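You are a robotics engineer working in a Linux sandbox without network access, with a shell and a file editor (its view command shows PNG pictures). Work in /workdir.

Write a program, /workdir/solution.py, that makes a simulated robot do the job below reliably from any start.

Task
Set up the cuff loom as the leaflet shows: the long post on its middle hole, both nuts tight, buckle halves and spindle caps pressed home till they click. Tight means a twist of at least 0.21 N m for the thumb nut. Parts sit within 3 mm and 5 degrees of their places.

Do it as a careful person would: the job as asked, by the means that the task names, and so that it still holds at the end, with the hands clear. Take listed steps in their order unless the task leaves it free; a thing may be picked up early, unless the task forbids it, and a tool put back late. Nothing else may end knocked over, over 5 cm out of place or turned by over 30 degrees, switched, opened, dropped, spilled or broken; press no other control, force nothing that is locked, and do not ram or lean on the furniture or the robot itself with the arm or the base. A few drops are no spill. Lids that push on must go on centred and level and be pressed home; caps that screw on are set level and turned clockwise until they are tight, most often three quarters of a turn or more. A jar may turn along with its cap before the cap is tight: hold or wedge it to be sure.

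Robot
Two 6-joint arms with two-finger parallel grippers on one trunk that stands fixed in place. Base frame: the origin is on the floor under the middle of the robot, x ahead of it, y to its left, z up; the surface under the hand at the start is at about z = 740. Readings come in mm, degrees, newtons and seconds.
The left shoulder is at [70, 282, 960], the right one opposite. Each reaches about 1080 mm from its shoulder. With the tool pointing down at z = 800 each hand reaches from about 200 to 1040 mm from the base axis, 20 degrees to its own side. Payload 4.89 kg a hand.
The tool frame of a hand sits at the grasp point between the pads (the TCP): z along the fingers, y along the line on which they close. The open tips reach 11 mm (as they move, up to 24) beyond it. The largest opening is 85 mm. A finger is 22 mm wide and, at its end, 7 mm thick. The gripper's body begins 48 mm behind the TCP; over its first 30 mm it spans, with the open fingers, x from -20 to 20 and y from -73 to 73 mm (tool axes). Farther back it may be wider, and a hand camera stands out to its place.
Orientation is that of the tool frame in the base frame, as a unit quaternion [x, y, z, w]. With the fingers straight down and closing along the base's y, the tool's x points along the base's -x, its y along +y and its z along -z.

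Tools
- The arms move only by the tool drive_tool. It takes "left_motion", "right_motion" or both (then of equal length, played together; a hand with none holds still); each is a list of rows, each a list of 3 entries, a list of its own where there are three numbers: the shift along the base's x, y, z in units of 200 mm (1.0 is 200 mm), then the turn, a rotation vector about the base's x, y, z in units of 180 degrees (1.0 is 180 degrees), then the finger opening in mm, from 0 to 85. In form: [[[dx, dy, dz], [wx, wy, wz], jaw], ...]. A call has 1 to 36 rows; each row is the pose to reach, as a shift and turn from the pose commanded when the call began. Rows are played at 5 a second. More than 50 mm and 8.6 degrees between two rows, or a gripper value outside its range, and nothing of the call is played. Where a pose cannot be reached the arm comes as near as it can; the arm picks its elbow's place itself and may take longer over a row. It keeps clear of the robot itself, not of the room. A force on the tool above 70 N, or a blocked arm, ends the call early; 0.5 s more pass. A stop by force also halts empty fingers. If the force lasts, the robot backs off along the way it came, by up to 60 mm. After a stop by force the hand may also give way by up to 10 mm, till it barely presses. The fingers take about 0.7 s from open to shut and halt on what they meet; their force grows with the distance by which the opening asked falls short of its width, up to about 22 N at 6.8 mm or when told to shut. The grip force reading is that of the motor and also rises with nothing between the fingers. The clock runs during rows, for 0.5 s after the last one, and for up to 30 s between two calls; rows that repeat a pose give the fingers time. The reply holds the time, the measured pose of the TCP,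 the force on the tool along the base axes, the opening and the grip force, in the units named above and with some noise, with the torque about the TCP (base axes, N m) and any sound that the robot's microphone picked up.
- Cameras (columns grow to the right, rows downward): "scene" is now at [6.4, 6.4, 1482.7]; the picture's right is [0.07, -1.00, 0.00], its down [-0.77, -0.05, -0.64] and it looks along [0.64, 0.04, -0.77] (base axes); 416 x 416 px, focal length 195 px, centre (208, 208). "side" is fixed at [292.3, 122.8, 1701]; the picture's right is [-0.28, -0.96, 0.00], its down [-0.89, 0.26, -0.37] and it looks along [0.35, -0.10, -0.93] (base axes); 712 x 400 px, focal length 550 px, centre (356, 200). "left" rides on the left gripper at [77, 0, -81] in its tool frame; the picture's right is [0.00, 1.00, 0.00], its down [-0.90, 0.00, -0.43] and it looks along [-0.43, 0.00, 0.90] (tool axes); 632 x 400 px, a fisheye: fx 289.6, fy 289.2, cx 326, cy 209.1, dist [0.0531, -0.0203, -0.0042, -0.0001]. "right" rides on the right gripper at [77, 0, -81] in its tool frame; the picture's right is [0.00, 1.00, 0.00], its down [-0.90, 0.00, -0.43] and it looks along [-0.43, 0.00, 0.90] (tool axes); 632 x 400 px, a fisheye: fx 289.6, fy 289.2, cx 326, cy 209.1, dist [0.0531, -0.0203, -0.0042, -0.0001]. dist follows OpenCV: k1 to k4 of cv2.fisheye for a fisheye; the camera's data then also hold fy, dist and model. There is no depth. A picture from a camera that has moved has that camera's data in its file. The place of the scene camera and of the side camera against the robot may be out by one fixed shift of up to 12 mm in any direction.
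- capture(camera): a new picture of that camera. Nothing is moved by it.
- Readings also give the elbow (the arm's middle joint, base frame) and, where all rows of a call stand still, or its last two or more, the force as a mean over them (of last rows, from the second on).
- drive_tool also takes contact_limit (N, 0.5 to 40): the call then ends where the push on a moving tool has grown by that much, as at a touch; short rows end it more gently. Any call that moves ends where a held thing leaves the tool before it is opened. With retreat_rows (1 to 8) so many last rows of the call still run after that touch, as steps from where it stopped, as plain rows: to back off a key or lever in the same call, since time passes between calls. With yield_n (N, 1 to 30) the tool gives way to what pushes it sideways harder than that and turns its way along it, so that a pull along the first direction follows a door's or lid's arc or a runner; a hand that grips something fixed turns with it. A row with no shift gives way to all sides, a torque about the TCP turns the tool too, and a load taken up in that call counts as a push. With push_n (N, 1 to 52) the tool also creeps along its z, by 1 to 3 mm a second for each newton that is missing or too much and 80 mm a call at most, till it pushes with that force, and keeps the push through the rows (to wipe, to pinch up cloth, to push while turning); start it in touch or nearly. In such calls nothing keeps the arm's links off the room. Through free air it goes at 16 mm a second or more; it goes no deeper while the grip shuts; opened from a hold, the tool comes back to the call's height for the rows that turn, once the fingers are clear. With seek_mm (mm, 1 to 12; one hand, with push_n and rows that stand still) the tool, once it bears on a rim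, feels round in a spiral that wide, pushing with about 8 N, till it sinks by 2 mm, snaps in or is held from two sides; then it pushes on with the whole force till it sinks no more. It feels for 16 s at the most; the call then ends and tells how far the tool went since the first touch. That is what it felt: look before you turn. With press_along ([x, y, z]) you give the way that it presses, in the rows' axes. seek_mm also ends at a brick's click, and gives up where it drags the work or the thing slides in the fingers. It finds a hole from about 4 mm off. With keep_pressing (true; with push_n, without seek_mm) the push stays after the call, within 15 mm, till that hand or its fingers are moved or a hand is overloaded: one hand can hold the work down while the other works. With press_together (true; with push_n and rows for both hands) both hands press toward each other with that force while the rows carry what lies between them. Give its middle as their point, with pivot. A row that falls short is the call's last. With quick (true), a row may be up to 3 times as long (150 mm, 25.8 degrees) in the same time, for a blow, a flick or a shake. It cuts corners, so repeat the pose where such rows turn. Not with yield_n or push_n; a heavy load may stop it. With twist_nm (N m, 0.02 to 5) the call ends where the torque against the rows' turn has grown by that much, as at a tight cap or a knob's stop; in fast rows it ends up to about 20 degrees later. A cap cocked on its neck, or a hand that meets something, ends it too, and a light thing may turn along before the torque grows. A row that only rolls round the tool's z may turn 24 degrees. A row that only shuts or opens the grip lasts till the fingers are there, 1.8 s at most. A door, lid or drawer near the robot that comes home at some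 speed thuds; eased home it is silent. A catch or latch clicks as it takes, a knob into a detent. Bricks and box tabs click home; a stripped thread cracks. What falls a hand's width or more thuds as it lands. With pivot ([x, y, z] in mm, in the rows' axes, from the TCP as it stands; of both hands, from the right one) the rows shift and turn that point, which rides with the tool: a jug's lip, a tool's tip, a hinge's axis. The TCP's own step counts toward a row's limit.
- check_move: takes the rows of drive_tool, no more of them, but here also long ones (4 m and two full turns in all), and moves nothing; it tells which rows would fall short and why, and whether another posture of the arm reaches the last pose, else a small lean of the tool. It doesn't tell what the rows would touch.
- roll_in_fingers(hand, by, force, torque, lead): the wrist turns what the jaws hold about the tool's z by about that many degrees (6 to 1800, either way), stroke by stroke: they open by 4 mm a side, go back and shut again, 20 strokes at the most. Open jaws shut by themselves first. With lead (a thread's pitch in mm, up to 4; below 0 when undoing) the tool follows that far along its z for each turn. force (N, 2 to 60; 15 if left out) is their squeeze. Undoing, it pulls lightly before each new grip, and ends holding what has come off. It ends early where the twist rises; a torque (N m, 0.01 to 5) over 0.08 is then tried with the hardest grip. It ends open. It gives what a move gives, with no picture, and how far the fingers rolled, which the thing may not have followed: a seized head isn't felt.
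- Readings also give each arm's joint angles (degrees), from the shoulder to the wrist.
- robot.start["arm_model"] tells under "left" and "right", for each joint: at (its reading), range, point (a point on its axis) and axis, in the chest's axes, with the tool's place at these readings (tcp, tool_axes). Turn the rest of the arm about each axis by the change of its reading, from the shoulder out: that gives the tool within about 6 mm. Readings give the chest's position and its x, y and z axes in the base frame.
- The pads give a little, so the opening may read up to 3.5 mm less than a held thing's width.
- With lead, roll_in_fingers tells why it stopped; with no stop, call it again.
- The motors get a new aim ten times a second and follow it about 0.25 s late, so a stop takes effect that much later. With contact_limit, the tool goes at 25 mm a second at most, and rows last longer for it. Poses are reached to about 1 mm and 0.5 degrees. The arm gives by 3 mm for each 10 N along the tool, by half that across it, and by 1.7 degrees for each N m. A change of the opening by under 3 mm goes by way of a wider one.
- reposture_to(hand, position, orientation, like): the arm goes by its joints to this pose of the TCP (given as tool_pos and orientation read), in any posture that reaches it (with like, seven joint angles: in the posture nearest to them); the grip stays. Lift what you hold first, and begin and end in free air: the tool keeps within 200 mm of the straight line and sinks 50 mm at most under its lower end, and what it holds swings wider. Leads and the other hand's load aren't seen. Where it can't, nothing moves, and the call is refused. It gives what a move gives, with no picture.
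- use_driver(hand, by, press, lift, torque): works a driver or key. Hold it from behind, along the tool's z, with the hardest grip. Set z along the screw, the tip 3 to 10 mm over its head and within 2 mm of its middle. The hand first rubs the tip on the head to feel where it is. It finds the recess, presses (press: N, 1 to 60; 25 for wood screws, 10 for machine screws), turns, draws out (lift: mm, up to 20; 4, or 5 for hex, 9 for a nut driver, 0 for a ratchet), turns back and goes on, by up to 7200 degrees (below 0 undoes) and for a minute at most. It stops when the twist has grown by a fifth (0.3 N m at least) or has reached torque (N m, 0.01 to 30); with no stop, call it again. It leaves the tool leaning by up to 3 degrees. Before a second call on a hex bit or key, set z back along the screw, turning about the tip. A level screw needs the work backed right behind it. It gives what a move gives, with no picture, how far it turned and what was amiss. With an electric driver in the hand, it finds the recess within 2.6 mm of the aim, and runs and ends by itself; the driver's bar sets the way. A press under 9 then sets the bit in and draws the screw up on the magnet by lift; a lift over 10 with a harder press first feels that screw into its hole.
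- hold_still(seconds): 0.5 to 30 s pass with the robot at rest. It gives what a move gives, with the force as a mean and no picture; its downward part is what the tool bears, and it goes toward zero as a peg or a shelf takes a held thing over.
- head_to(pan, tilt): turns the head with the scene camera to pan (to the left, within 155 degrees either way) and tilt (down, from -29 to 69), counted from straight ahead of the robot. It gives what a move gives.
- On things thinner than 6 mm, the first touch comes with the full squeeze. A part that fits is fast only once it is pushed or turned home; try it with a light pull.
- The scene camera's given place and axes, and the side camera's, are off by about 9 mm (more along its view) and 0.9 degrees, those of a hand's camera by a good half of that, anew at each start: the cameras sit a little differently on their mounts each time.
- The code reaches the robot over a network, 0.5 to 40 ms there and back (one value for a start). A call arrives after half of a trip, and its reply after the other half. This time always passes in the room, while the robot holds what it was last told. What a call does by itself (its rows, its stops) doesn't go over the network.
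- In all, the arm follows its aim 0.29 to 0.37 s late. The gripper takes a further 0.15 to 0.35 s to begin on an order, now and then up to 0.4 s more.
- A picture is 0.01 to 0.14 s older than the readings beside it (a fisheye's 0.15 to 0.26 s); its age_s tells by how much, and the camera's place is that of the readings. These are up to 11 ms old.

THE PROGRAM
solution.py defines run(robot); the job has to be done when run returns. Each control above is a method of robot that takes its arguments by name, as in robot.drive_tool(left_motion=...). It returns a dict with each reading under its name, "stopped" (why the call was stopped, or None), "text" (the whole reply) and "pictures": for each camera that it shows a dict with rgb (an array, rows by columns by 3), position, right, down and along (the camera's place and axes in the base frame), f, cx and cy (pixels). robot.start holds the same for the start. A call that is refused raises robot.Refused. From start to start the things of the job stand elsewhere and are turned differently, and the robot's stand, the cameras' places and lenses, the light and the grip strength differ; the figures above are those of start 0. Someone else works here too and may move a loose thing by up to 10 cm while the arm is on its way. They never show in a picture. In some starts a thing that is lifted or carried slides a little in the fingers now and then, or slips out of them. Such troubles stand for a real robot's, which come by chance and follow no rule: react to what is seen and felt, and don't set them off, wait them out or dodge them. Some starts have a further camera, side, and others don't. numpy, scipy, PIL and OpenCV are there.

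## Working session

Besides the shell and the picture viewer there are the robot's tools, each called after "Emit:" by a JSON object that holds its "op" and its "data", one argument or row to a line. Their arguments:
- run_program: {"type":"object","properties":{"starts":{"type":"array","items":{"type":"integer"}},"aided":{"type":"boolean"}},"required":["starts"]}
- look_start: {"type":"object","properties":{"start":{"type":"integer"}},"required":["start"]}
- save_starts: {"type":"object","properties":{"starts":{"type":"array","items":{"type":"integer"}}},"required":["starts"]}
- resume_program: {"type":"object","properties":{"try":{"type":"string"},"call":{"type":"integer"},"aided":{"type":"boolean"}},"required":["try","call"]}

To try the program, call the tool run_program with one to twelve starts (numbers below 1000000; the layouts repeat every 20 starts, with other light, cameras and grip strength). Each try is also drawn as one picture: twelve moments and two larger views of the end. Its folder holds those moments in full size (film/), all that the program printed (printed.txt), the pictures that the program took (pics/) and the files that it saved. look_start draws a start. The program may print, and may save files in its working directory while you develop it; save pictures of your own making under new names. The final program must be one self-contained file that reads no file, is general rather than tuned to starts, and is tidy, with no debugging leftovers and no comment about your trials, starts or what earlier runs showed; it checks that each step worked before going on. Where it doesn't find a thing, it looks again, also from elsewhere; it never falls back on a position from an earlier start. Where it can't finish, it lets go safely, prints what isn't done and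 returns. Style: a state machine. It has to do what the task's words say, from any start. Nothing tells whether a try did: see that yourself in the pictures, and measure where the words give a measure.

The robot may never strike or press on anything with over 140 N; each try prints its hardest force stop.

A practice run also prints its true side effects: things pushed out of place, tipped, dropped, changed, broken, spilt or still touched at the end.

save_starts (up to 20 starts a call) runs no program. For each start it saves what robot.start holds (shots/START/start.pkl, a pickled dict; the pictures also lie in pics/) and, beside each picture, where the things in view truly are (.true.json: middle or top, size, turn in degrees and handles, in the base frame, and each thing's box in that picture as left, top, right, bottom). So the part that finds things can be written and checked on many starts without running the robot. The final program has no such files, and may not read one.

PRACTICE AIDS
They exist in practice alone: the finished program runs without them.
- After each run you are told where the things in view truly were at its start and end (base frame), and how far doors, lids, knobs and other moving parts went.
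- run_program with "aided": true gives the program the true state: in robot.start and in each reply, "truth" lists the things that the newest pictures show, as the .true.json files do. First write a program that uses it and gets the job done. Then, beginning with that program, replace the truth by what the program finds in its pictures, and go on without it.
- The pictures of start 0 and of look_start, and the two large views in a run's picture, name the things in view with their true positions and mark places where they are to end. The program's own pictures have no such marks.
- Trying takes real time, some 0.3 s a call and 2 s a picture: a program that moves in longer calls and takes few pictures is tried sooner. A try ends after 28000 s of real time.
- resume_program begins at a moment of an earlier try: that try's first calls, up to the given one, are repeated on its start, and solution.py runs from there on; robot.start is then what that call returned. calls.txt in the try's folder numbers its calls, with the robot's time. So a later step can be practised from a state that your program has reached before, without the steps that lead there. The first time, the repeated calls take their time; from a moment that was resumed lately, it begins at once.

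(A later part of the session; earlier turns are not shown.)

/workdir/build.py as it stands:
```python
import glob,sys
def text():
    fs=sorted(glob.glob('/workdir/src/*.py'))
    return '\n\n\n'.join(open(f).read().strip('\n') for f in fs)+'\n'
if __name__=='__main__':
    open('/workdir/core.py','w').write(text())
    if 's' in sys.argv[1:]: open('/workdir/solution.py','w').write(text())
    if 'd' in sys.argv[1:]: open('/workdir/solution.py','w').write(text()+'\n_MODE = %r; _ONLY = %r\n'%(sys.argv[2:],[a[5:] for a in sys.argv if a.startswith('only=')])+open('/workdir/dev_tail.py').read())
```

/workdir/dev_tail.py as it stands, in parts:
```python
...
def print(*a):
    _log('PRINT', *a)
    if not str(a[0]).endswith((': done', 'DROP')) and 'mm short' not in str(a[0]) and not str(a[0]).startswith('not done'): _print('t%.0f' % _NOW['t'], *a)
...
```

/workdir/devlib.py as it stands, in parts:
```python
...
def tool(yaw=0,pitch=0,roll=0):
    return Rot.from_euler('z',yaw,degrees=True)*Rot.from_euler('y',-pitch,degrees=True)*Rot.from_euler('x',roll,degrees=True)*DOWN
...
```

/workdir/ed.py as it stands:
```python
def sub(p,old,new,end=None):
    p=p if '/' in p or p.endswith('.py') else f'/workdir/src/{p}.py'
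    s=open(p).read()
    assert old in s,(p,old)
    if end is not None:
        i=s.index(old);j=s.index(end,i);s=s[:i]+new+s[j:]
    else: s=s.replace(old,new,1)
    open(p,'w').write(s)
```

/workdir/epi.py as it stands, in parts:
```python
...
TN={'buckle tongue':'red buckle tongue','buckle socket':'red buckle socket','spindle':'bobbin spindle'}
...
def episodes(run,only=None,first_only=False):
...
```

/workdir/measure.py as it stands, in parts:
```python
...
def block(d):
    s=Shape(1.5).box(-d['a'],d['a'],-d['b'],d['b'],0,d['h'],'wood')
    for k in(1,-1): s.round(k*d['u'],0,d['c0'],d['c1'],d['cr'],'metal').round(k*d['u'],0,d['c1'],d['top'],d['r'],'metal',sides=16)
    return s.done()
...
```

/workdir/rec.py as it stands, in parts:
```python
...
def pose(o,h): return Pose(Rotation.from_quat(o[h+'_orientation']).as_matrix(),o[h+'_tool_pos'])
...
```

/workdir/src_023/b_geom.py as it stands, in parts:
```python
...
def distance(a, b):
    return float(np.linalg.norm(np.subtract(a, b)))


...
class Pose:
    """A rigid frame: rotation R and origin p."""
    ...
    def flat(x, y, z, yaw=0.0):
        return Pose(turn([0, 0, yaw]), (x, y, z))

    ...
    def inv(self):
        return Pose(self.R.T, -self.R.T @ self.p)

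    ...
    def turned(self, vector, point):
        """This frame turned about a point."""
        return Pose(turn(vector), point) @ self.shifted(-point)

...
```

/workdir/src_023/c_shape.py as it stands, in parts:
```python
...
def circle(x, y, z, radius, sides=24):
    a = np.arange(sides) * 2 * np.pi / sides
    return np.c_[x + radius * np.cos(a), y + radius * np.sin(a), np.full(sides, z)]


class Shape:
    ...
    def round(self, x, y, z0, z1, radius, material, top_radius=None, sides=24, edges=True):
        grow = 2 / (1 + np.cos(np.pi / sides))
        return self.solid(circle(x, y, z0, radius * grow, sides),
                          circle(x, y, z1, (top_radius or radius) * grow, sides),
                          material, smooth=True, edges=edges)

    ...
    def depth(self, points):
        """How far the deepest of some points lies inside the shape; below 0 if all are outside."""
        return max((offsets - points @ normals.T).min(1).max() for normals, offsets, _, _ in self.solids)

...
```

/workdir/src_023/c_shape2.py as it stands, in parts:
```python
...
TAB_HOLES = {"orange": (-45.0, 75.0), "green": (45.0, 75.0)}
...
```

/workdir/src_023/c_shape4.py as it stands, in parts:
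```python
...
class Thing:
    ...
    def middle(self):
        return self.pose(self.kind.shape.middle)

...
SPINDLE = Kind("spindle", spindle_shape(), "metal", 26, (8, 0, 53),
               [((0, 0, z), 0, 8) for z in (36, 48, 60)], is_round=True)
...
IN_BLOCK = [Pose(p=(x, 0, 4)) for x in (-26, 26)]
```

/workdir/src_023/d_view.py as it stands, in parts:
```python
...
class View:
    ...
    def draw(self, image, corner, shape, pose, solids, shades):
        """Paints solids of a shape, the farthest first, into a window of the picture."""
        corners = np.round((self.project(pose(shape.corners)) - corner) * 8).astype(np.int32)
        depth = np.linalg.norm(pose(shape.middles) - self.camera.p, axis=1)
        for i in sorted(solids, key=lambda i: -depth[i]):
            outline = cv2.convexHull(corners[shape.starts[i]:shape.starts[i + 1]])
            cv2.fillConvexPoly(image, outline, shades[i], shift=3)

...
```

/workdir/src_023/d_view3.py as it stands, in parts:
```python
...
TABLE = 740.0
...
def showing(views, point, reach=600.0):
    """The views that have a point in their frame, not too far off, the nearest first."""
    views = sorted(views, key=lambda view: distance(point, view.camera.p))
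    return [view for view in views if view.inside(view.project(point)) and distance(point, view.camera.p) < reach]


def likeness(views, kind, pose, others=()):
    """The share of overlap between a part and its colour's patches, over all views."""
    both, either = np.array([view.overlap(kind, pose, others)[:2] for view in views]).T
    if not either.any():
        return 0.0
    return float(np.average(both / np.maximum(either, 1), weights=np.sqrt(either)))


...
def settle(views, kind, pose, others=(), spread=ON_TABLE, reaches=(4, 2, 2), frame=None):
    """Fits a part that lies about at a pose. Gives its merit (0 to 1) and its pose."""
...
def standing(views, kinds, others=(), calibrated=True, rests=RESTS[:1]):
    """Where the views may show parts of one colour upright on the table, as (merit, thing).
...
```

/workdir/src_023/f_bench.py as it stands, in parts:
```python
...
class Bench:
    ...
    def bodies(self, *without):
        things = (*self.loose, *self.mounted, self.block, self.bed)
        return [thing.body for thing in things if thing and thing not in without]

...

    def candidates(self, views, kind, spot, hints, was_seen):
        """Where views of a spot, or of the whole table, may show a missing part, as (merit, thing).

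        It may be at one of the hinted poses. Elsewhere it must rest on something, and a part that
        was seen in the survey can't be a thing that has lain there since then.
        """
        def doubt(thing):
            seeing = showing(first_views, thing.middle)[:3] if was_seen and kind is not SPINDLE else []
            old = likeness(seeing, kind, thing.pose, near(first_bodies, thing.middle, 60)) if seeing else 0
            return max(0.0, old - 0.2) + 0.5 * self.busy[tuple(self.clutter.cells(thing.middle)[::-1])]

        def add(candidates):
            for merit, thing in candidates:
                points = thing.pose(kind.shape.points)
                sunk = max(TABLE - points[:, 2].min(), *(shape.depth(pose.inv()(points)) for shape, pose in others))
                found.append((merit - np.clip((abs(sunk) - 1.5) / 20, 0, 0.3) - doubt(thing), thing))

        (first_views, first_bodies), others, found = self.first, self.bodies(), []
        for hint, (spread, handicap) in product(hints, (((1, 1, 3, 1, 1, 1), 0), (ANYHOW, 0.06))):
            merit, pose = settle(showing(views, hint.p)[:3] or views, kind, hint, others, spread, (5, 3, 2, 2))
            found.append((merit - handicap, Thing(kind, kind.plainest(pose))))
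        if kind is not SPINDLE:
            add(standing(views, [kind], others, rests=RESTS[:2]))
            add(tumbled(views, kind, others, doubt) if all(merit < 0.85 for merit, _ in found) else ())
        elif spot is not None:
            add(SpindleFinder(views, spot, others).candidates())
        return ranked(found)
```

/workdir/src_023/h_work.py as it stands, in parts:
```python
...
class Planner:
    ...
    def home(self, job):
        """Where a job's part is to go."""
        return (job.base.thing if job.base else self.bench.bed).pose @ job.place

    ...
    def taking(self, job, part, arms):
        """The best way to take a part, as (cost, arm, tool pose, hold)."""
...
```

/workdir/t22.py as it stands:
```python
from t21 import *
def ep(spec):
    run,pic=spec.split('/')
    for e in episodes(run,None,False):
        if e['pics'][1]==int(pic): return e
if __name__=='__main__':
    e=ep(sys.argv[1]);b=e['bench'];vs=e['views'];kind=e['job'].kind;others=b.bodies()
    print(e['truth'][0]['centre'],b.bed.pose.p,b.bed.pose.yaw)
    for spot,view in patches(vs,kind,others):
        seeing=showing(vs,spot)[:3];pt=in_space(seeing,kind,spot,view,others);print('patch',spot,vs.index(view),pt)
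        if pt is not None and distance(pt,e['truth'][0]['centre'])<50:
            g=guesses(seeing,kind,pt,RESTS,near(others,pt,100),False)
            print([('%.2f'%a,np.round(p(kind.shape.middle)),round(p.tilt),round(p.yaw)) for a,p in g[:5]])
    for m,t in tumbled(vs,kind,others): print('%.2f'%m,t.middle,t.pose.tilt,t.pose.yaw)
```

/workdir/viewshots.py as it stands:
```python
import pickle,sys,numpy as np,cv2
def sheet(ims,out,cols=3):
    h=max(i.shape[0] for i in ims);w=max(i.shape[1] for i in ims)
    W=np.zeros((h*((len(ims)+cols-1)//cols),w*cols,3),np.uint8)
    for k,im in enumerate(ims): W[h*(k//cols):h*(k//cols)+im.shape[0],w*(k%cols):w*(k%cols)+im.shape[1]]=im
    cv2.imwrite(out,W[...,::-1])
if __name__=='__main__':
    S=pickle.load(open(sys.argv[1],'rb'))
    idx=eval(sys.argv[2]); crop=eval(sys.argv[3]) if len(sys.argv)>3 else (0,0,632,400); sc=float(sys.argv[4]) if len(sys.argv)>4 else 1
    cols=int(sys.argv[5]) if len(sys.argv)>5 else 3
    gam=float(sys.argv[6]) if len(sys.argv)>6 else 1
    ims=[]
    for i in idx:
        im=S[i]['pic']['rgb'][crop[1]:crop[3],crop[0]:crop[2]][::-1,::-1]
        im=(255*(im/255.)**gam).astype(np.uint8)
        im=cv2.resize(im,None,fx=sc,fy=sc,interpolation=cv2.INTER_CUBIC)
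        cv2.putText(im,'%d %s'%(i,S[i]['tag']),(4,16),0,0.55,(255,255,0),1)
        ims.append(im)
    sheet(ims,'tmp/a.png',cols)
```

```bash
cd /workdir && cat t21.py | head -30; cat > t30.py <<'E'
from t22 import *
e=ep('023_start75/17');b=e['bench'];vs=e['views']
for t in vs[1].truth:
    c=[x for x in b.loose if TN.get(x.kind.name,x.kind.name)==t['name']]
    if c:
        x=min(c,key=lambda x:distance(x.middle,t['centre']));print(t['name'],t['centre']-x.middle,t['tilt'])
print(e['truth'])
sheet([draw(v,b.bodies()) for v in vs],'tmp/a.png',2)
E
python3 t30.py; grep -n "def sheet" -A12 viewshots.py
```

```text
from epi import *
import sys
def crop(v,img,p,half=30,size=200,inter=cv2.INTER_CUBIC):
    c=v.project(np.array(p,float));r=half*v.focal[0]/distance(p,v.camera.p)
    M=np.array([[size/2/r,0,size/2-c[0]*size/2/r],[0,size/2/r,size/2-c[1]*size/2/r]])
    return cv2.warpAffine(img,M,(size,size),flags=inter),M
def show(vs,thing,others,half=30,size=200,text=''):
    row=[];row2=[]
    for v in vs:
        im,M=crop(v,v.rgb,thing.middle,half,size)
        mk,_=crop(v,(v.masks(thing.kind.material).mean(0)*255).astype(np.uint8),thing.middle,half,size,cv2.INTER_NEAREST)
        mk=np.dstack([mk//2]*3)
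        e=Edges(v,*thing.body,2,others)
        for q,w in zip(v.project(thing.pose(e.points)),e.weight):
            for I in (im,mk): cv2.circle(I,tuple(int(round(x)) for x in M@[*q,1]),1,(0,255,0) if w>0 else (255,0,255),-1)
        for s,p in near(others,thing.middle,50):
            e=Edges(v,s,p,2,[])
            for q in v.project(p(e.points)): cv2.circle(mk,tuple(int(round(x)) for x in M@[*q,1]),1,(255,0,0),-1)
        row.append(im);row2.append(mk)
    im=np.hstack(row+row2);cv2.putText(im,text,(2,14),0,0.45,(255,0,0),1);return im
if __name__=='__main__':
    rows=[]
    for spec in sys.argv[1:]:
        run,pic=spec.split('/')
        for e in episodes(run,None,False):
            if e['pics'][1]!=int(pic): continue
            b=e['bench'];vs=e['views'];kind=e['job'].kind
            spot=vs[1].tool.p*(1,1,0)+(-20,0,850)
            r=b.candidates(vs,kind,spot,[e['w'].planner.home(e['job'])],True)
            tr=e['truth'][0] if e['truth'] else None
bobbin spindle [-0.12 -0.18 -0.5 ] 0
orange bobbin [-14.59  10.77   0.  ] 0
bobbin spindle [-0.11 -0.23 -0.5 ] 0
green bobbin [-0.1  0.1  0. ] 0
red buckle tongue [ 0.77 -0.05 -0.3 ] 90
red buckle socket [ 0.03 -0.36 -0.3 ] 90
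thumb nut [ 1.4  -0.15 -0.5 ] 0
thumb nut [ 0.1  -0.28 -0.5 ] 0
spindle cap [ 0.4  -0.02  0.1 ] 0
spindle cap [-0.56  0.01  0.1 ] 0
[{'name': 'long post', 'centre': [656.0, 260.0, 770.0], 'size': [61.0, 40.0, 131.0], 'yaw': -65.0, 'tilt': 90, 'foot_top_z': [740.0, 801.0]}]
2:def sheet(ims,out,cols=3):
3-    h=max(i.shape[0] for i in ims);w=max(i.shape[1] for i in ims)
4-    W=np.zeros((h*((len(ims)+cols-1)//cols),w*cols,3),np.uint8)
5-    for k,im in enumerate(ims): W[h*(k//cols):h*(k//cols)+im.shape[0],w*(k%cols):w*(k%cols)+im.shape[1]]=im
6-    cv2.imwrite(out,W[...,::-1])
7-if __name__=='__main__':
8-    S=pickle.load(open(sys.argv[1],'rb'))
9-    idx=eval(sys.argv[2]); crop=eval(sys.argv[3]) if len(sys.argv)>3 else (0,0,632,400); sc=float(sys.argv[4]) if len(sys.argv)>4 else 1
10-    cols=int(sys.argv[5]) if len(sys.argv)>5 else 3
11-    gam=float(sys.argv[6]) if len(sys.argv)>6 else 1
12-    ims=[]
13-    for i in idx:
14-        im=S[i]['pic']['rgb'][crop[1]:crop[3],crop[0]:crop[2]][::-1,::-1]
```

```bash
cd /workdir && python3 - <<'E'
from ed import sub
sub('f_bench','''    def candidates(self, views''','''    def refresh(self, views, spot):
        """Finds again the loose parts round a spot that a falling one has struck aside."""
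        for thing in self.loose:
            seeing, others = showing(views, thing.middle)[:3], self.bodies(thing)
            if (seeing and thing.kind is not SPINDLE and distance(thing.middle[:2], spot[:2]) < 150
                    and likeness(seeing, thing.kind, thing.pose, others) < 0.75):
                moved = [found.pose for merit, found in standing(views, [thing.kind], others)
                         if merit > 0.75 and distance(found.middle, thing.middle) < 80]
                thing.pose = moved[0] if moved else thing.pose

    def sunk(self, thing):
        """How deep a part would be in the table or in something fixed; below 0 if it would float."""
        points = thing.pose(thing.kind.shape.points)
        fixed, loose = ([shape.depth(pose.inv()(points)) for shape, pose in bodies]
                        for bodies in (self.bodies(*self.loose), [other.body for other in self.loose]))
        return max(TABLE - points[:, 2].min(), *fixed, *np.minimum(loose, 0))

    def candidates(self, views''')
sub('f_bench','''            for merit, thing in candidates:
                points''','''            found.extend((merit - np.clip((abs(self.sunk(thing)) - 1.5) / 20, 0, 0.3) - doubt(thing), thing)
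                         for merit, thing in candidates)

''',end='''        (first_views, first_bodies)''')
E
python3 build.py; cat > t30.py <<'E'
from t22 import *
e=ep('023_start75/17');b=e['bench'];vs=e['views'];kind=e['job'].kind
spot=vs[1].tool.p*(1,1,0)+(-20,0,850)
def go():
    t0=time.time();r=b.candidates(vs,kind,spot,[e['w'].planner.home(e['job'])],True)
    print([(round(m,2),t.middle,round(t.pose.tilt)) for m,t in r[:3]],time.time()-t0)
go()
old=[t.middle for t in b.loose];t0=time.time();b.refresh(vs,spot);print(time.time()-t0)
for t,o in zip(b.loose,old): print(t.kind.name,t.middle-o)
go()
E
python3 t30.py
```

```text
[(np.float64(0.87), array([655.6 , 259.76, 770.55]), 0), (0.07, array([447.22, -80.69, 784.06]), 0)] 0.9040441513061523
0.26479077339172363
orange bobbin [0. 0. 0.]
green bobbin [0. 0. 0.]
buckle tongue [0. 0. 0.]
buckle socket [0. 0. 0.]
thumb nut [0. 0. 0.]
thumb nut [0. 0. 0.]
spindle cap [0. 0. 0.]
spindle cap [0. 0. 0.]
spindle [0. 0. 0.]
spindle [0. 0. 0.]
[(np.float64(0.87), array([655.6 , 259.76, 770.55]), 0), (0.07, array([447.22, -80.69, 784.06]), 0)] 0.6729288101196289
```

```bash
cd /workdir && cat >> t30.py <<'E'
t=b.loose[0];seeing=showing(vs,t.middle)[:3];print(distance(t.middle[:2],spot[:2]),likeness(seeing,t.kind,t.pose,b.bodies(t)))
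print([(m,x.middle) for m,x in standing(vs,[t.kind],b.bodies(t))])
sheet([draw(v,b.bodies()) for v in vs],'tmp/a.png',2)
E
python3 t30.py | tail -2
```

```text
94.63175471267557 0.3215242625544403
[(0.4987207453148443, array([639.79, 335.04, 762.  ]))]
```

View /workdir/tmp/a.png

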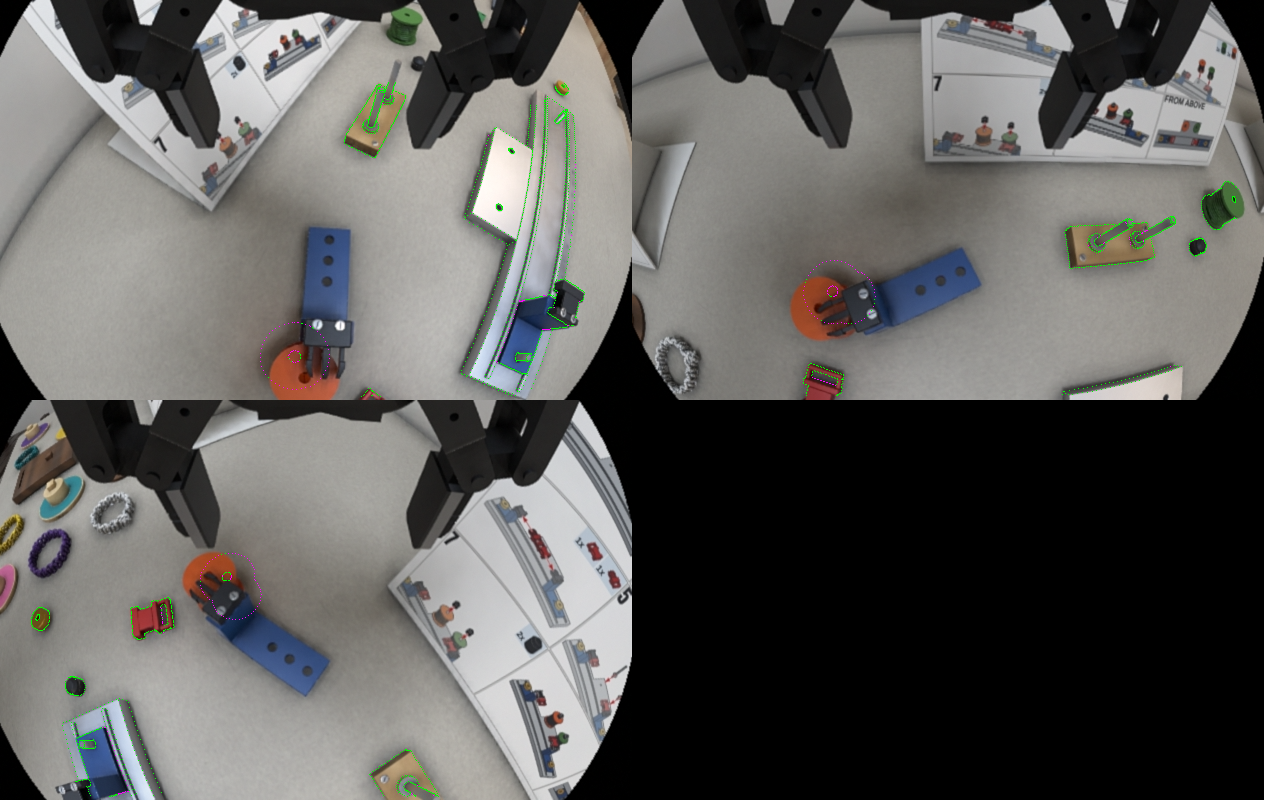

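```bash
cd /workdir && python3 - <<'E'
from ed import sub
sub('i_work','''                bench.loose.append(thing)
''','''                bench.loose.append(thing)
                bench.refresh(views, thing)
''')
sub('f_bench','''    def refresh(self''','''    def refresh(self, views, fallen):
        """Finds again the loose parts that a fallen one has struck aside."""
        for thing in self.loose:
            seeing, others = showing(views, thing.middle)[:3], self.bodies(thing)
            if (seeing and thing is not fallen and thing.kind is not SPINDLE
                    and distance(thing.middle, fallen.middle) < 150
                    and likeness(seeing, thing.kind, thing.pose, others) < 0.7):
                moved = [found.pose for merit, found in standing(views, [thing.kind], others)
                         if merit > 0.72 and distance(found.middle, thing.middle) < 80]
                thing.pose = moved[0] if moved else thing.pose

''',end='''    def sunk(''')
E
python3 build.py; cat > t30.py <<'E'
from t22 import *
e=ep('023_start75/17');b=e['bench'];vs=e['views'];kind=e['job'].kind
spot=vs[1].tool.p*(1,1,0)+(-20,0,850)
r=b.candidates(vs,kind,spot,[e['w'].planner.home(e['job'])],True)
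b.loose.append(r[0][1])
old=[t.middle for t in b.loose];t0=time.time();b.refresh(vs,r[0][1]);print(time.time()-t0)
for t,o in zip(b.loose,old): print(t.kind.name,t.middle-o)
t=b.loose[0];print([(m,x.middle) for m,x in standing(vs,[t.kind],b.bodies(t))])
w=e['w'];print(w.planner.taking(e['job'],r[0][1],w.arms))
E
python3 t30.py
```

```text
0.2700629234313965
orange bobbin [-14.8   10.69  -0.  ]
green bobbin [0. 0. 0.]
buckle tongue [0. 0. 0.]
buckle socket [0. 0. 0.]
thumb nut [0. 0. 0.]
thumb nut [0. 0. 0.]
spindle cap [0. 0. 0.]
spindle cap [0. 0. 0.]
spindle [0. 0. 0.]
spindle [0. 0. 0.]
long post [0. 0. 0.]
[(0.9202483806329883, array([638.79, 326.92, 762.  ]))]
(np.float64(14.73200203903599), <core.Arm object at 0x7f4f9a900c20>, <core.Pose object at 0x7f4f98bdac90>, <core.Hold object at 0x7f4fa0e06d70>)
```

```bash
cd /workdir && cat > t31.py <<'E'
from t22 import *
for e in episodes('023_start69',['spindle of'],False):
    b=e['bench'];vs=e['views'];kind=SPINDLE;others=b.bodies()
    print(e['pics'],e['truth'][:1])
    if len(vs)!=3: continue
    holes=[b.block.pose@p for p in IN_BLOCK]+[b.bed.pose@Pose.flat(x,y,4) for x,y in TAB_HOLES.values()]
    t0=time.time()
    for h in holes:
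        seeing=showing(vs,h.p)[:3]
        if not seeing: continue
        out=[]
        for lean in [(0,0,0)]+[6*np.array(c) for c in circle(0,0,0,1,6)]:
            foot=h([0,0,5])
            m,p=settle(seeing,kind,h.turned(lean,foot),others,(1,1,3,3,3,0),(5,3,2,2),Pose(p=foot))
            out.append('%.2f t%.0f z%.0f'%(m,p.tilt,p.p[2]))
        print('  ',h.p,out)
    print(time.time()-t0)
E
python3 t31.py
```

```text
[37, 38, 39] [{'name': 'bobbin spindle', 'centre': [802.0, 76.0, 781.0], 'size': [18.0, 18.0, 75.0], 'yaw': 101.0, 'tilt': 8, 'foot_top_z': [743.0, 820.0]}]
   [797.97  75.93 744.  ] ['0.57 t2 z744', '0.47 t6 z745', '0.81 t8 z744', '0.79 t8 z744', '0.45 t7 z745', '0.40 t6 z746', '0.36 t7 z745']
   [797.99  23.94 744.  ] ['0.77 t0 z745', '0.35 t7 z743', '0.38 t6 z742', '0.41 t6 z743', '0.56 t6 z745', '0.49 t5 z743', '0.50 t6 z745']
   [697.43  94.69 744.  ] ['0.08 t4 z748', '0.04 t6 z747', '0.11 t8 z746', '0.17 t8 z746', '0.08 t3 z747', '0.14 t6 z747', '0.12 t5 z747']
   [697.59   4.69 744.  ] ['0.14 t1 z748', '0.17 t6 z746', '0.16 t6 z749', '0.22 t6 z742', '0.13 t8 z748', '0.16 t6 z749', '0.20 t5 z747']
2.421478271484375
[40, 41, 42, 43] [{'name': 'bobbin spindle', 'centre': [802.0, 76.0, 781.0], 'size': [18.0, 18.0, 75.0], 'yaw': 101.0, 'tilt': 8, 'foot_top_z': [743.0, 820.0]}]
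[44, 45, 46] [{'name': 'bobbin spindle', 'centre': [802.0, 76.0, 781.0], 'size': [18.0, 18.0, 75.0], 'yaw': 101.0, 'tilt': 8, 'foot_top_z': [743.0, 820.0]}]
   [797.97  75.93 744.  ] ['0.52 t3 z743', '0.40 t7 z744', '0.85 t8 z744', '0.83 t8 z744', '0.42 t8 z744', '0.46 t5 z745', '0.46 t4 z745']
   [797.99  23.94 744.  ] ['0.75 t0 z744', '0.38 t6 z744', '0.43 t7 z744', '0.35 t7 z743', '0.52 t6 z744', '0.55 t6 z744', '0.40 t6 z744']
   [697.22  94.97 744.  ] ['0.21 t1 z747', '0.18 t5 z748', '0.15 t6 z741', '0.18 t6 z744', '0.15 t4 z747', '0.19 t5 z743', '0.19 t5 z747']
   [697.54   4.97 744.  ] ['0.17 t3 z748', '0.16 t4 z746', '0.16 t7 z748', '0.18 t6 z741', '0.13 t8 z746', '0.17 t7 z749', '0.16 t5 z746']
2.2754080295562744
[47, 48, 49, 50] [{'name': 'bobbin spindle', 'centre': [802.0, 76.0, 781.0], 'size': [18.0, 18.0, 75.0], 'yaw': 101.0, 'tilt': 8, 'foot_top_z': [743.0, 820.0]}]
[51, 52, 53] [{'name': 'bobbin spindle', 'centre': [802.0, 76.0, 781.0], 'size': [18.0, 18.0, 75.0], 'yaw': 101.0, 'tilt': 8, 'foot_top_z': [743.0, 820.0]}]
   [797.97  75.93 744.  ] ['0.65 t5 z742', '0.42 t5 z745', '0.56 t3 z744', '0.69 t6 z743', '0.51 t5 z745', '0.41 t7 z745', '0.45 t6 z745']
   [797.99  23.94 744.  ] ['0.67 t0 z743', '0.39 t5 z743', '0.47 t7 z744', '0.39 t7 z742', '0.56 t6 z745', '0.54 t6 z745', '0.43 t6 z744']
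   [697.39  95.   744.  ] ['0.08 t2 z747', '0.04 t9 z746', '0.10 t6 z742', '0.22 t8 z743', '0.10 t7 z745', '0.08 t5 z745', '0.14 t10 z746']
   [697.71   5.   744.  ] ['0.17 t3 z749', '0.17 t6 z747', '0.08 t7 z748', '0.22 t6 z743', '0.17 t3 z743', '0.22 t5 z745', '0.17 t5 z747']
1.7581517696380615
[54, 55, 56, 57] [{'name': 'bobbin spindle', 'centre': [802.0, 76.0, 781.0], 'size': [18.0, 18.0, 75.0], 'yaw': 101.0, 'tilt': 8, 'foot_top_z': [743.0, 820.0]}]
[58, 59, 60] [{'name': 'bobbin spindle', 'centre': [802.0, 76.0, 781.0], 'size': [18.0, 18.0, 75.0], 'yaw': 101.0, 'tilt': 8, 'foot_top_z': [743.0, 820.0]}]
   [797.97  75.93 744.  ] ['0.58 t3 z743', '0.50 t3 z745', '0.59 t3 z744', '0.65 t5 z742', '0.53 t6 z745', '0.52 t6 z746', '0.48 t5 z745']
   [797.99  23.94 744.  ] ['0.72 t0 z744', '0.39 t5 z743', '0.44 t5 z744', '0.34 t6 z743', '0.55 t5 z744', '0.70 t1 z742', '0.46 t6 z745']
   [697.31  95.06 744.  ] ['0.23 t1 z748', '0.17 t6 z746', '0.19 t5 z744', '0.24 t6 z740', '0.22 t5 z747', '0.13 t4 z744', '0.09 t5 z744']
   [697.47   5.06 744.  ] ['0.14 t3 z751', '0.10 t4 z748', '0.12 t7 z747', '0.14 t9 z746', '0.23 t4 z742', '0.11 t9 z748', '0.14 t7 z747']
2.367065906524658
[61, 62, 63] [{'name': 'bobbin spindle', 'centre': [802.0, 76.0, 781.0], 'size': [18.0, 18.0, 75.0], 'yaw': 101.0, 'tilt': 8, 'foot_top_z': [743.0, 820.0]}]
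   [797.97  75.93 744.  ] ['0.40 t2 z744', '0.80 t6 z743', '0.79 t6 z744', '0.85 t8 z744', '0.43 t5 z743', '0.40 t4 z744', '0.38 t10 z746']
   [797.99  23.94 744.  ] ['0.67 t1 z744', '0.77 t4 z742', '0.44 t6 z744', '0.49 t5 z742', '0.47 t4 z742', '0.46 t5 z744', '0.75 t4 z742']
   [697.32  94.69 744.  ] ['0.12 t2 z748', '0.16 t6 z743', '0.13 t5 z749', '0.11 t7 z747', '0.11 t7 z747', '0.20 t5 z745', '0.17 t6 z743']
   [697.48   4.69 744.  ] ['0.18 t3 z748', '0.19 t6 z743', '0.09 t6 z749', '0.12 t9 z747', '0.17 t8 z747', '0.13 t7 z747', '0.11 t7 z748']
2.732351303100586
[64, 65, 66] [{'name': 'bobbin spindle', 'centre': [802.0, 76.0, 781.0], 'size': [18.0, 18.0, 75.0], 'yaw': 101.0, 'tilt': 8, 'foot_top_z': [743.0, 820.0]}]
   [797.97  75.93 744.  ] ['0.45 t1 z744', '0.46 t4 z744', '0.84 t9 z744', '0.85 t8 z745', '0.78 t7 z744', '0.46 t7 z746', '0.40 t4 z744']
   [797.99  23.94 744.  ] ['0.77 t0 z744', '0.75 t4 z743', '0.69 t4 z743', '0.80 t1 z744', '0.75 t6 z744', '0.86 t1 z744', '0.80 t1 z744']
   [697.56  94.87 744.  ] ['0.06 t1 z748', '0.07 t7 z746', '0.05 t6 z747', '0.06 t5 z748', '0.06 t4 z749', '0.07 t5 z748', '0.07 t7 z747']
   [697.72   4.87 744.  ] ['0.20 t2 z746', '0.17 t7 z746', '0.17 t5 z745', '0.16 t7 z746', '0.20 t5 z747', '0.23 t6 z746', '0.21 t7 z745']
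2.413623094558716
[67, 68, 69] [{'name': 'bobbin spindle', 'centre': [802.0, 76.0, 781.0], 'size': [18.0, 18.0, 75.0], 'yaw': 101.0, 'tilt': 8, 'foot_top_z': [743.0, 820.0]}]
   [797.97  75.93 744.  ] ['0.85 t6 z744', '0.50 t10 z747', '0.80 t8 z744', '0.81 t8 z744', '0.85 t7 z744', '0.78 t1 z745', '0.64 t2 z744']
   [797.99  23.94 744.  ] ['0.70 t0 z744', '0.62 t3 z746', '0.67 t7 z745', '0.65 t7 z745', '0.58 t3 z746', '0.82 t2 z745', '0.74 t6 z745']
   [697.22  95.08 744.  ] ['0.21 t1 z749', '0.15 t5 z748', '0.22 t2 z748', '0.19 t5 z748', '0.21 t6 z748', '0.18 t6 z750', '0.21 t7 z750']
   [697.54   5.08 744.  ] ['0.11 t2 z748', '0.08 t6 z747', '0.10 t8 z746', '0.12 t7 z746', '0.16 t7 z748', '0.09 t5 z749', '0.08 t6 z748']
3.1336820125579834
[70, 71, 72] [{'name': 'bobbin spindle', 'centre': [802.0, 76.0, 781.0], 'size': [18.0, 18.0, 75.0], 'yaw': 101.0, 'tilt': 8, 'foot_top_z': [743.0, 820.0]}]
   [797.97  75.93 744.  ] ['0.86 t4 z744', '0.84 t2 z744', '0.88 t6 z743', '0.87 t7 z743', '0.71 t4 z744', '0.70 t6 z745', '0.79 t4 z745']
   [797.99  23.94 744.  ] ['0.75 t0 z743', '0.78 t1 z743', '0.68 t6 z743', '0.65 t6 z743', '0.67 t1 z743', '0.81 t1 z744', '0.82 t1 z744']
   [696.98  95.03 744.  ] ['0.13 t1 z748', '0.12 t8 z747', '0.16 t7 z748', '0.14 t7 z746', '0.11 t7 z746', '0.10 t8 z747', '0.16 t6 z749']
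   [697.14   5.03 744.  ] ['0.19 t1 z748', '0.20 t8 z749', '0.17 t7 z747', '0.16 t5 z746', '0.20 t8 z747', '0.17 t8 z748', '0.14 t6 z749']
3.501065731048584
[73, 74, 75] [{'name': 'bobbin spindle', 'centre': [802.0, 76.0, 781.0], 'size': [18.0, 18.0, 75.0], 'yaw': 101.0, 'tilt': 8, 'foot_top_z': [743.0, 820.0]}]
   [797.97  75.93 744.  ] ['0.88 t3 z743', '0.84 t3 z743', '0.84 t6 z742', '0.82 t5 z743', '0.88 t5 z744', '0.85 t6 z744', '0.87 t4 z744']
   [797.99  23.94 744.  ] ['0.00 t0 z744', '0.00 t6 z744', '0.00 t6 z744', '0.00 t6 z744', '0.00 t6 z744', '0.00 t6 z744', '0.00 t6 z744']
   [697.15  95.52 744.  ] ['0.23 t0 z748', '0.28 t4 z747', '0.20 t6 z747', '0.18 t8 z746', '0.21 t6 z747', '0.18 t7 z748', '0.16 t6 z748']
   [697.47   5.52 744.  ] ['0.23 t1 z744', '0.25 t4 z743', '0.28 t5 z743', '0.26 t5 z744', '0.22 t5 z746', '0.20 t4 z746', '0.26 t7 z745']
2.5513534545898438
[76, 77, 78] [{'name': 'bobbin spindle', 'centre': [802.0, 76.0, 781.0], 'size': [18.0, 18.0, 75.0], 'yaw': 101.0, 'tilt': 8, 'foot_top_z': [743.0, 820.0]}]
   [797.97  75.93 744.  ] ['0.58 t1 z744', '0.55 t9 z745', '0.92 t7 z745', '0.91 t8 z744', '0.55 t5 z743', '0.39 t6 z744', '0.45 t6 z745']
   [797.99  23.94 744.  ] ['0.75 t1 z744', '0.82 t7 z746', '0.51 t3 z744', '0.78 t5 z743', '0.79 t5 z743', '0.58 t6 z744', '0.86 t1 z745']
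   [696.75  95.66 744.  ] ['0.00 t0 z744', '0.00 t6 z744', '0.00 t6 z744', '0.00 t6 z744', '0.00 t6 z744', '0.00 t6 z744', '0.00 t6 z744']
   [697.07   5.66 744.  ] ['0.10 t1 z746', '0.10 t5 z747', '0.11 t6 z746', '0.10 t6 z745', '0.06 t6 z745', '0.10 t6 z745', '0.12 t5 z746']
1.8785161972045898
[79, 80, 81] [{'name': 'bobbin spindle', 'centre': [802.0, 76.0, 781.0], 'size': [18.0, 18.0, 75.0], 'yaw': 101.0, 'tilt': 8, 'foot_top_z': [743.0, 820.0]}]
   [797.97  75.93 744.  ] ['0.84 t7 z743', '0.83 t9 z745', '0.83 t9 z745', '0.84 t8 z743', '0.85 t8 z744', '0.87 t7 z744', '0.82 t6 z745']
   [797.99  23.94 744.  ] ['0.00 t0 z745', '0.00 t6 z744', '0.00 t6 z745', '0.73 t6 z744', '0.82 t6 z743', '1.00 t6 z746', '0.00 t6 z744']
   [698.28  96.49 744.  ] ['0.00 t0 z744', '0.00 t6 z744', '0.00 t6 z744', '0.00 t6 z744', '0.00 t6 z744', '0.00 t6 z744', '0.00 t6 z744']
   [698.44   6.49 744.  ] ['0.00 t0 z744', '0.00 t6 z744', '0.00 t6 z744', '0.00 t6 z744', '0.00 t6 z744', '0.00 t6 z744', '0.00 t6 z744']
1.3003206253051758
[82, 83, 84] [{'name': 'bobbin spindle', 'centre': [802.0, 76.0, 781.0], 'size': [18.0, 18.0, 75.0], 'yaw': 101.0, 'tilt': 8, 'foot_top_z': [743.0, 820.0]}]
   [797.97  75.93 744.  ] ['0.88 t0 z744', '0.90 t4 z744', '0.80 t5 z743', '0.82 t5 z744', '0.90 t4 z744', '0.92 t5 z745', '0.94 t6 z745']
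   [797.99  23.94 744.  ] ['0.66 t2 z745', '0.75 t2 z746', '0.56 t6 z743', '0.64 t6 z744', '0.75 t2 z745', '0.79 t3 z745', '0.82 t3 z745']
   [696.51  95.07 744.  ] ['0.16 t0 z745', '0.18 t4 z745', '0.18 t7 z746', '0.21 t8 z746', '0.23 t7 z745', '0.22 t8 z746', '0.17 t5 z746']
   [696.67   5.07 744.  ] ['0.31 t0 z744', '0.26 t1 z744', '0.30 t8 z747', '0.33 t7 z747', '0.49 t8 z744', '0.30 t6 z746', '0.27 t5 z745']
2.6508657932281494
[85, 86, 87] [{'name': 'bobbin spindle', 'centre': [802.0, 76.0, 781.0], 'size': [18.0, 18.0, 75.0], 'yaw': 101.0, 'tilt': 8, 'foot_top_z': [743.0, 820.0]}]
   [797.97  75.93 744.  ] ['0.56 t2 z744', '0.46 t5 z745', '0.57 t4 z744', '0.82 t8 z744', '0.45 t7 z745', '0.39 t6 z746', '0.39 t8 z746']
   [797.99  23.94 744.  ] ['0.76 t0 z744', '0.42 t6 z743', '0.36 t6 z743', '0.43 t6 z743', '0.56 t6 z745', '0.51 t6 z744', '0.52 t6 z744']
   [697.33  95.11 744.  ] ['0.07 t3 z747', '0.06 t6 z745', '0.11 t8 z745', '0.11 t8 z745', '0.11 t4 z746', '0.12 t6 z747', '0.11 t5 z747']
   [697.49   5.11 744.  ] ['0.15 t6 z749', '0.15 t5 z746', '0.13 t7 z750', '0.20 t6 z742', '0.10 t8 z749', '0.13 t6 z747', '0.19 t5 z748']
2.691878318786621
[88, 89, 90] [{'name': 'bobbin spindle', 'centre': [802.0, 76.0, 781.0], 'size': [18.0, 18.0, 75.0], 'yaw': 101.0, 'tilt': 8, 'foot_top_z': [743.0, 820.0]}]
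   [797.97  75.93 744.  ] ['0.98 t3 z745', '0.90 t6 z746', '0.93 t6 z745', '0.90 t7 z744', '0.96 t5 z744', '0.93 t1 z745', '0.80 t7 z743']
   [797.99  23.94 744.  ] ['1.00 t0 z744', '0.89 t6 z744', '0.00 t6 z744', '0.00 t6 z744', '0.00 t6 z744', '0.71 t4 z744', '0.82 t6 z744']
   [697.51  94.92 744.  ] ['0.24 t0 z744', '0.20 t7 z745', '0.18 t5 z744', '0.16 t6 z743', '0.21 t6 z743', '0.14 t5 z744', '0.17 t5 z745']
   [697.51   4.92 744.  ] ['0.32 t4 z745', '0.35 t6 z746', '0.27 t10 z746', '0.31 t6 z743', '0.19 t6 z744', '0.13 t6 z745', '0.21 t6 z746']
1.6588635444641113
[91, 92, 93] [{'name': 'bobbin spindle', 'centre': [802.0, 76.0, 781.0], 'size': [18.0, 18.0, 75.0], 'yaw': 101.0, 'tilt': 8, 'foot_top_z': [743.0, 820.0]}]
   [797.97  75.93 744.  ] ['0.00 t0 z744', '0.00 t6 z744', '0.00 t6 z744', '0.00 t6 z744', '0.00 t6 z744', '0.00 t6 z744', '0.00 t6 z744']
   [797.99  23.94 744.  ] ['0.00 t0 z744', '0.00 t6 z744', '0.00 t6 z744', '0.00 t6 z744', '0.00 t6 z744', '0.00 t6 z744', '0.00 t1 z744']
   [698.21  96.36 744.  ] ['0.11 t0 z744', '0.12 t6 z746', '0.22 t7 z746', '0.14 t9 z746', '0.10 t6 z745', '0.10 t7 z745', '0.13 t6 z744']
   [698.68   6.36 744.  ] ['0.36 t1 z743', '0.25 t6 z743', '0.40 t5 z743', '0.32 t6 z743', '0.33 t6 z744', '0.32 t6 z744', '0.30 t6 z744']
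0.8753476142883301
[94, 95, 96] [{'name': 'bobbin spindle', 'centre': [802.0, 76.0, 781.0], 'size': [18.0, 18.0, 75.0], 'yaw': 101.0, 'tilt': 8, 'foot_top_z': [743.0, 820.0]}]
   [797.97  75.93 744.  ] ['0.00 t0 z745', '0.00 t5 z745', '0.00 t5 z745', '0.00 t6 z744', '0.00 t6 z744', '0.00 t6 z746', '0.00 t5 z746']
   [797.99  23.94 744.  ] ['0.90 t0 z745', '0.92 t2 z745', '0.88 t6 z744', '0.94 t6 z744', '0.97 t5 z745', '0.93 t4 z746', '0.88 t6 z743']
   [697.91  94.77 744.  ] ['0.21 t0 z745', '0.19 t6 z745', '0.18 t6 z746', '0.19 t7 z746', '0.19 t6 z745', '0.27 t6 z746', '0.21 t6 z746']
   [697.59   4.77 744.  ] ['0.34 t2 z745', '0.60 t8 z745', '0.44 t6 z743', '0.52 t8 z743', '0.41 t8 z742', '0.48 t8 z743', '0.39 t5 z746']
2.413076162338257
[97, 98, 99] [{'name': 'bobbin spindle', 'centre': [802.0, 76.0, 781.0], 'size': [18.0, 18.0, 75.0], 'yaw': 101.0, 'tilt': 8, 'foot_top_z': [743.0, 820.0]}]
   [797.97  75.93 744.  ] ['0.00 t0 z744', '0.00 t6 z744', '0.00 t6 z744', '0.00 t6 z744', '0.00 t6 z744', '0.00 t6 z744', '0.00 t6 z744']
   [797.99  23.94 744.  ] ['0.00 t0 z744', '0.00 t6 z744', '0.00 t6 z744', '0.00 t6 z744', '0.00 t6 z744', '0.00 t6 z744', '0.00 t6 z744']
   [696.97  95.31 744.  ] ['0.24 t0 z744', '0.25 t6 z744', '0.18 t7 z746', '0.19 t6 z746', '0.24 t6 z745', '0.18 t6 z746', '0.19 t6 z745']
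   [697.29   5.31 744.  ] ['0.00 t0 z744', '0.00 t6 z744', '0.00 t6 z744', '0.00 t6 z744', '0.00 t6 z744', '0.00 t6 z744', '0.00 t6 z744']
1.485572099685669
[100, 101, 102] [{'name': 'bobbin spindle', 'centre': [802.0, 76.0, 781.0], 'size': [18.0, 18.0, 75.0], 'yaw': 101.0, 'tilt': 8, 'foot_top_z': [743.0, 820.0]}]
   [797.99  23.94 744.  ] ['0.00 t0 z744', '0.00 t6 z744', '0.00 t6 z744', '0.00 t6 z744', '0.00 t6 z744', '0.00 t6 z744', '0.00 t6 z744']
   [697.61   3.49 744.  ] ['0.00 t0 z744', '0.00 t6 z744', '0.00 t6 z744', '0.00 t6 z744', '0.00 t6 z744', '0.00 t6 z744', '0.00 t6 z744']
0.2972557544708252
[103, 104, 105] [{'name': 'bobbin spindle', 'centre': [802.0, 76.0, 781.0], 'size': [18.0, 18.0, 75.0], 'yaw': 101.0, 'tilt': 8, 'foot_top_z': [743.0, 820.0]}]
   [697.15  94.54 744.  ] ['0.00 t0 z744', '0.00 t6 z744', '0.00 t6 z744', '0.00 t6 z744', '0.00 t6 z744', '0.00 t6 z744', '0.00 t6 z744']
   [697.15   4.54 744.  ] ['0.00 t0 z744', '0.00 t6 z744', '0.00 t6 z744', '0.00 t6 z744', '0.00 t6 z744', '0.00 t6 z744', '0.00 t6 z744']
0.5717525482177734
[106, 107, 108] [{'name': 'bobbin spindle', 'centre': [802.0, 76.0, 781.0], 'size': [18.0, 18.0, 75.0], 'yaw': 101.0, 'tilt': 8, 'foot_top_z': [743.0, 820.0]}]
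   [696.93  95.89 744.  ] ['0.00 t0 z744', '0.00 t6 z744', '0.00 t6 z744', '0.00 t6 z744', '0.00 t6 z744', '0.00 t6 z744', '0.00 t6 z744']
0.1896669864654541
[109, 110, 111] [{'name': 'bobbin spindle', 'centre': [802.0, 76.0, 781.0], 'size': [18.0, 18.0, 75.0], 'yaw': 101.0, 'tilt': 8, 'foot_top_z': [743.0, 820.0]}]
   [696.75   4.1  744.  ] ['0.36 t0 z743', '0.33 t6 z744', '0.36 t6 z743', '0.36 t6 z744', '0.37 t6 z743', '0.35 t5 z743', '0.34 t6 z744']
0.16672325134277344
[112, 113, 114] [{'name': 'bobbin spindle', 'centre': [802.0, 76.0, 781.0], 'size': [18.0, 18.0, 75.0], 'yaw': 101.0, 'tilt': 8, 'foot_top_z': [743.0, 820.0]}]
   [797.97  75.93 744.  ] ['0.64 t5 z742', '0.37 t6 z744', '0.46 t5 z742', '0.72 t6 z742', '0.72 t6 z742', '0.36 t11 z747', '0.33 t9 z746']
   [797.99  23.94 744.  ] ['0.76 t0 z744', '0.34 t6 z742', '0.38 t5 z742', '0.44 t8 z744', '0.72 t5 z743', '0.71 t5 z743', '0.40 t8 z744']
   [697.35  95.35 744.  ] ['0.08 t5 z748', '0.08 t9 z747', '0.06 t8 z751', '0.10 t6 z742', '0.11 t7 z748', '0.11 t6 z748', '0.10 t6 z747']
   [697.51   5.35 744.  ] ['0.18 t0 z747', '0.20 t7 z747', '0.14 t7 z747', '0.14 t6 z748', '0.20 t8 z748', '0.28 t6 z747', '0.25 t6 z746']
2.2340781688690186
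[115, 116, 117] [{'name': 'bobbin spindle', 'centre': [802.0, 76.0, 781.0], 'size': [18.0, 18.0, 75.0], 'yaw': 101.0, 'tilt': 8, 'foot_top_z': [743.0, 820.0]}]
0.0007963180541992188
```

```bash
cd /workdir && for r in 023_start68 023_start69 023_start70 023_start72 023_start76 023_start78 023_start79; do awk '/^STATE press buckle/{p=1;print substr($0,1,40);next} /^STATE/{p=0} p' runs/$r/log.txt | sed -e 's/yaw.*tilt [0-9.]* //' -e "s/Tz.*j6 [-0-9.]*//" | cut -c1-230; done | head -60
```

```text
STATE press buckle tongue t600
   #181 r t604 [522.8  53.9 832.6] F [-0.4 -0.2 -0.5]  {'contact_limit': 16} | heard: snap | stopped in row 13 (right hand): the force on the tool changed by as much as was asked; the commanded pose now lies on the row's line, as 
        land [ 0.06 -0.02 -0.84] gap [-0.11  0.43  0.72]
STATE press buckle socket t643
   #197 l t646 [ 522.8 -108.3  831.2] F [-0.4  2.2  0.1]  {'contact_limit': 16} | heard: snap | stopped in row 13 (left hand): the force on the tool changed by as much as was asked; the commanded pose now lies on the row's line, a
        land [-0.02  0.33 -0.54] gap [ 0.47 -0.18  0.75]
STATE press buckle tongue t591
   #164 r t594 [622.3 156.2 831.5] F [ 1.  -1.8  0.1]  {'contact_limit': 16} | heard: snap | stopped in row 13 (right hand): the force on the tool changed by as much as was asked; the commanded pose now lies on the row's line, as 
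        land [ 0.54 -0.28 -0.35] gap [0.86 0.31 0.64]
STATE press buckle socket t633
   #180 l t636 [623.   -9.3 831. ] F [-0.6  2.   0.1]  {'contact_limit': 16} | heard: snap | stopped in row 13 (left hand): the force on the tool changed by as much as was asked; the commanded pose now lies on the row's line, as f
        land [-0.11  0.3  -0.29] gap [0.51 0.31 0.67]
STATE press buckle tongue t669
   #186 l t672 [427.1 197.3 831.4] F [ 1.4  2.5 -0.6]  {'contact_limit': 16} | heard: snap | stopped in row 13 (left hand): the force on the tool changed by as much as was asked; the commanded pose now lies on the row's line, as f
        land [-0.17  0.34 -0.7 ] gap [-0.41 -0.19  0.52]
STATE press buckle socket t704
   #201 l t707 [441.7  35.7 831.2] F [-2.5 14.9  2.9]  {'contact_limit': 16} | heard: snap
        land [-0.41  4.59 -0.19] gap [0.31 0.05 0.65]
STATE press buckle tongue t629
   #189 r t632 [537.8 163.3 832.5] F [ 0.3 -0.7  0. ]  {'contact_limit': 16} | heard: snap | stopped in row 13 (right hand): the force on the tool changed by as much as was asked; the commanded pose now lies on the row's line, as 
        land [ 0.7  -0.05 -0.33] gap [1.04 0.48 0.37]
STATE press buckle socket t669
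   #205 l t672 [552.1  -0.9 831.4] F [-0.6  1.8 -0.2]  {'contact_limit': 16} | heard: snap | stopped in row 13 (left hand): the force on the tool changed by as much as was asked; the commanded pose now lies on the row's line, as f
        land [-0.42  0.24  0.13] gap [0.49 0.1  0.1 ]
STATE press buckle tongue t531
   #146 r t534 [518.4 180.5 831.6] F [0.2 0.2 1. ]  {'contact_limit': 16} | heard: snap | stopped in row 12 (right hand): the force on the tool changed by as much as was asked; the commanded pose now lies on the row's line, as far
        land [-1.35 -0.36  0.07] gap [ 1.24 -0.26  0.62]
STATE press buckle socket t573
   #162 l t576 [565.   25.6 830.9] F [-4.2 13.5  3.9]  {'contact_limit': 16} | heard: snap
        land [-1.71  4.71  0.6 ] gap [ 0.09  0.24 -0.05]
STATE press buckle tongue t522
   #146 r t525 [622.8  54.6 831.6] F [-0.4 -1.4 -0.3]  {'contact_limit': 16} | heard: snap | stopped in row 13 (right hand): the force on the tool changed by as much as was asked; the commanded pose now lies on the row's line, as 
        land [ 0.24 -0.21 -0.18] gap [0.71 0.29 0.21]
STATE press buckle socket t564
   #162 l t567 [ 622.4 -109.7  831.7] F [-3.3 14.1  2.4]  {'contact_limit': 16} | heard: snap
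        land [-0.49  2.11  0.69] gap [ 0.5  -0.42  0.2 ]
STATE press buckle tongue t648
   #181 r t651 [523.   56.4 831.4] F [0.7 0.3 0.1]  {'contact_limit': 16} | heard: snap | stopped in row 13 (right hand): the force on the tool changed by as much as was asked; the commanded pose now lies on the row's line, as far
        land [-0.28  0.04 -0.3 ] gap [0.26 0.17 0.43]
STATE press buckle socket t688
   #197 r t691 [ 522.6 -110.8  831.1] F [-0.3 -1.4 -1.1]  {'contact_limit': 16} | heard: snap | stopped in row 13 (right hand): the force on the tool changed by as much as was asked; the commanded pose now lies on the row's line, 
        land [-0.08 -0.21  0.04] gap [ 0.13 -0.28  0.19]
```

```bash
cd /workdir && grep -n "pop" runs/023_start74/log.txt | cut -c1-250; n=$(grep -n "pop" runs/023_start74/log.txt | head -1 | cut -d: -f1); sed -n "$((n-12)),$((n+2))p" runs/023_start74/log.txt | sed -e 's/yaw.*tilt [0-9.]* //' -e "s/Tz.*j6 [-0-9.]*//" | cut -c1-200
```

```text
686:   #251 l t813 [517.7 193.5 831. ] yaw -89.2 tilt 0.7 F [ 0.2 -0.9 -0.4] Tz -0.02 w 33.9 j6 101.6  | heard: pop
802:   #293 l t928 [515.5 225.1 831.7] yaw -88.9 tilt 0.8 F [ 0.6 -0.4  0.8] Tz 0.0 w 34.0 j6 98.1 {'contact_limit': 16} | heard: pop | stopped in row 7 (left hand): the force on the tool changed by as much as was asked; the commanded pose now lies o
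        land [ 0.01  0.65 -0.34]
   #247 l t804 [516.3 217.7 831.5] F [-1.7 -0.8  0.1]  
        land [-0.2   0.53 -0.29]
STATE press buckle tongue t804
   #248 l t806 [516.6 219.6 831.5] F [0.5 4.1 0.2]  {'contact_limit': 16} | stopped in row 7 (left hand): the force on the tool changed by as much as was asked; the commanded pose now lies on the row'
        land [ 0.12  0.62 -0.23] gap [0.28 2.04 0.37]
   #249 l t808 [516.6 219.6 831.5] F [  5.  -14.1   0.2]  {'contact_limit': 16}
        land [ 0.29 -4.28 -0.2 ] gap [0.33 2.04 0.47]
   #250 l t809 [515.5 224.4 831.5] F [  0.2 -13.9  -0.6]  {'contact_limit': 16}
        land [-0.61 -4.4  -0.2 ] gap [-4.35  0.95  0.73]
PRINT buckle tongue: stopped -4.4 mm short of its place
STATE withdraw buckle tongue t809
   #251 l t813 [517.7 193.5 831. ] F [ 0.2 -0.9 -0.4]   | heard: pop
        land [ 0.85  0.02 -0.61] gap [26.39  2.6   0.87]
   #252 l t814 [517.1 194.4 864.5] F [-0.6 -0.5 -0.9]  
```

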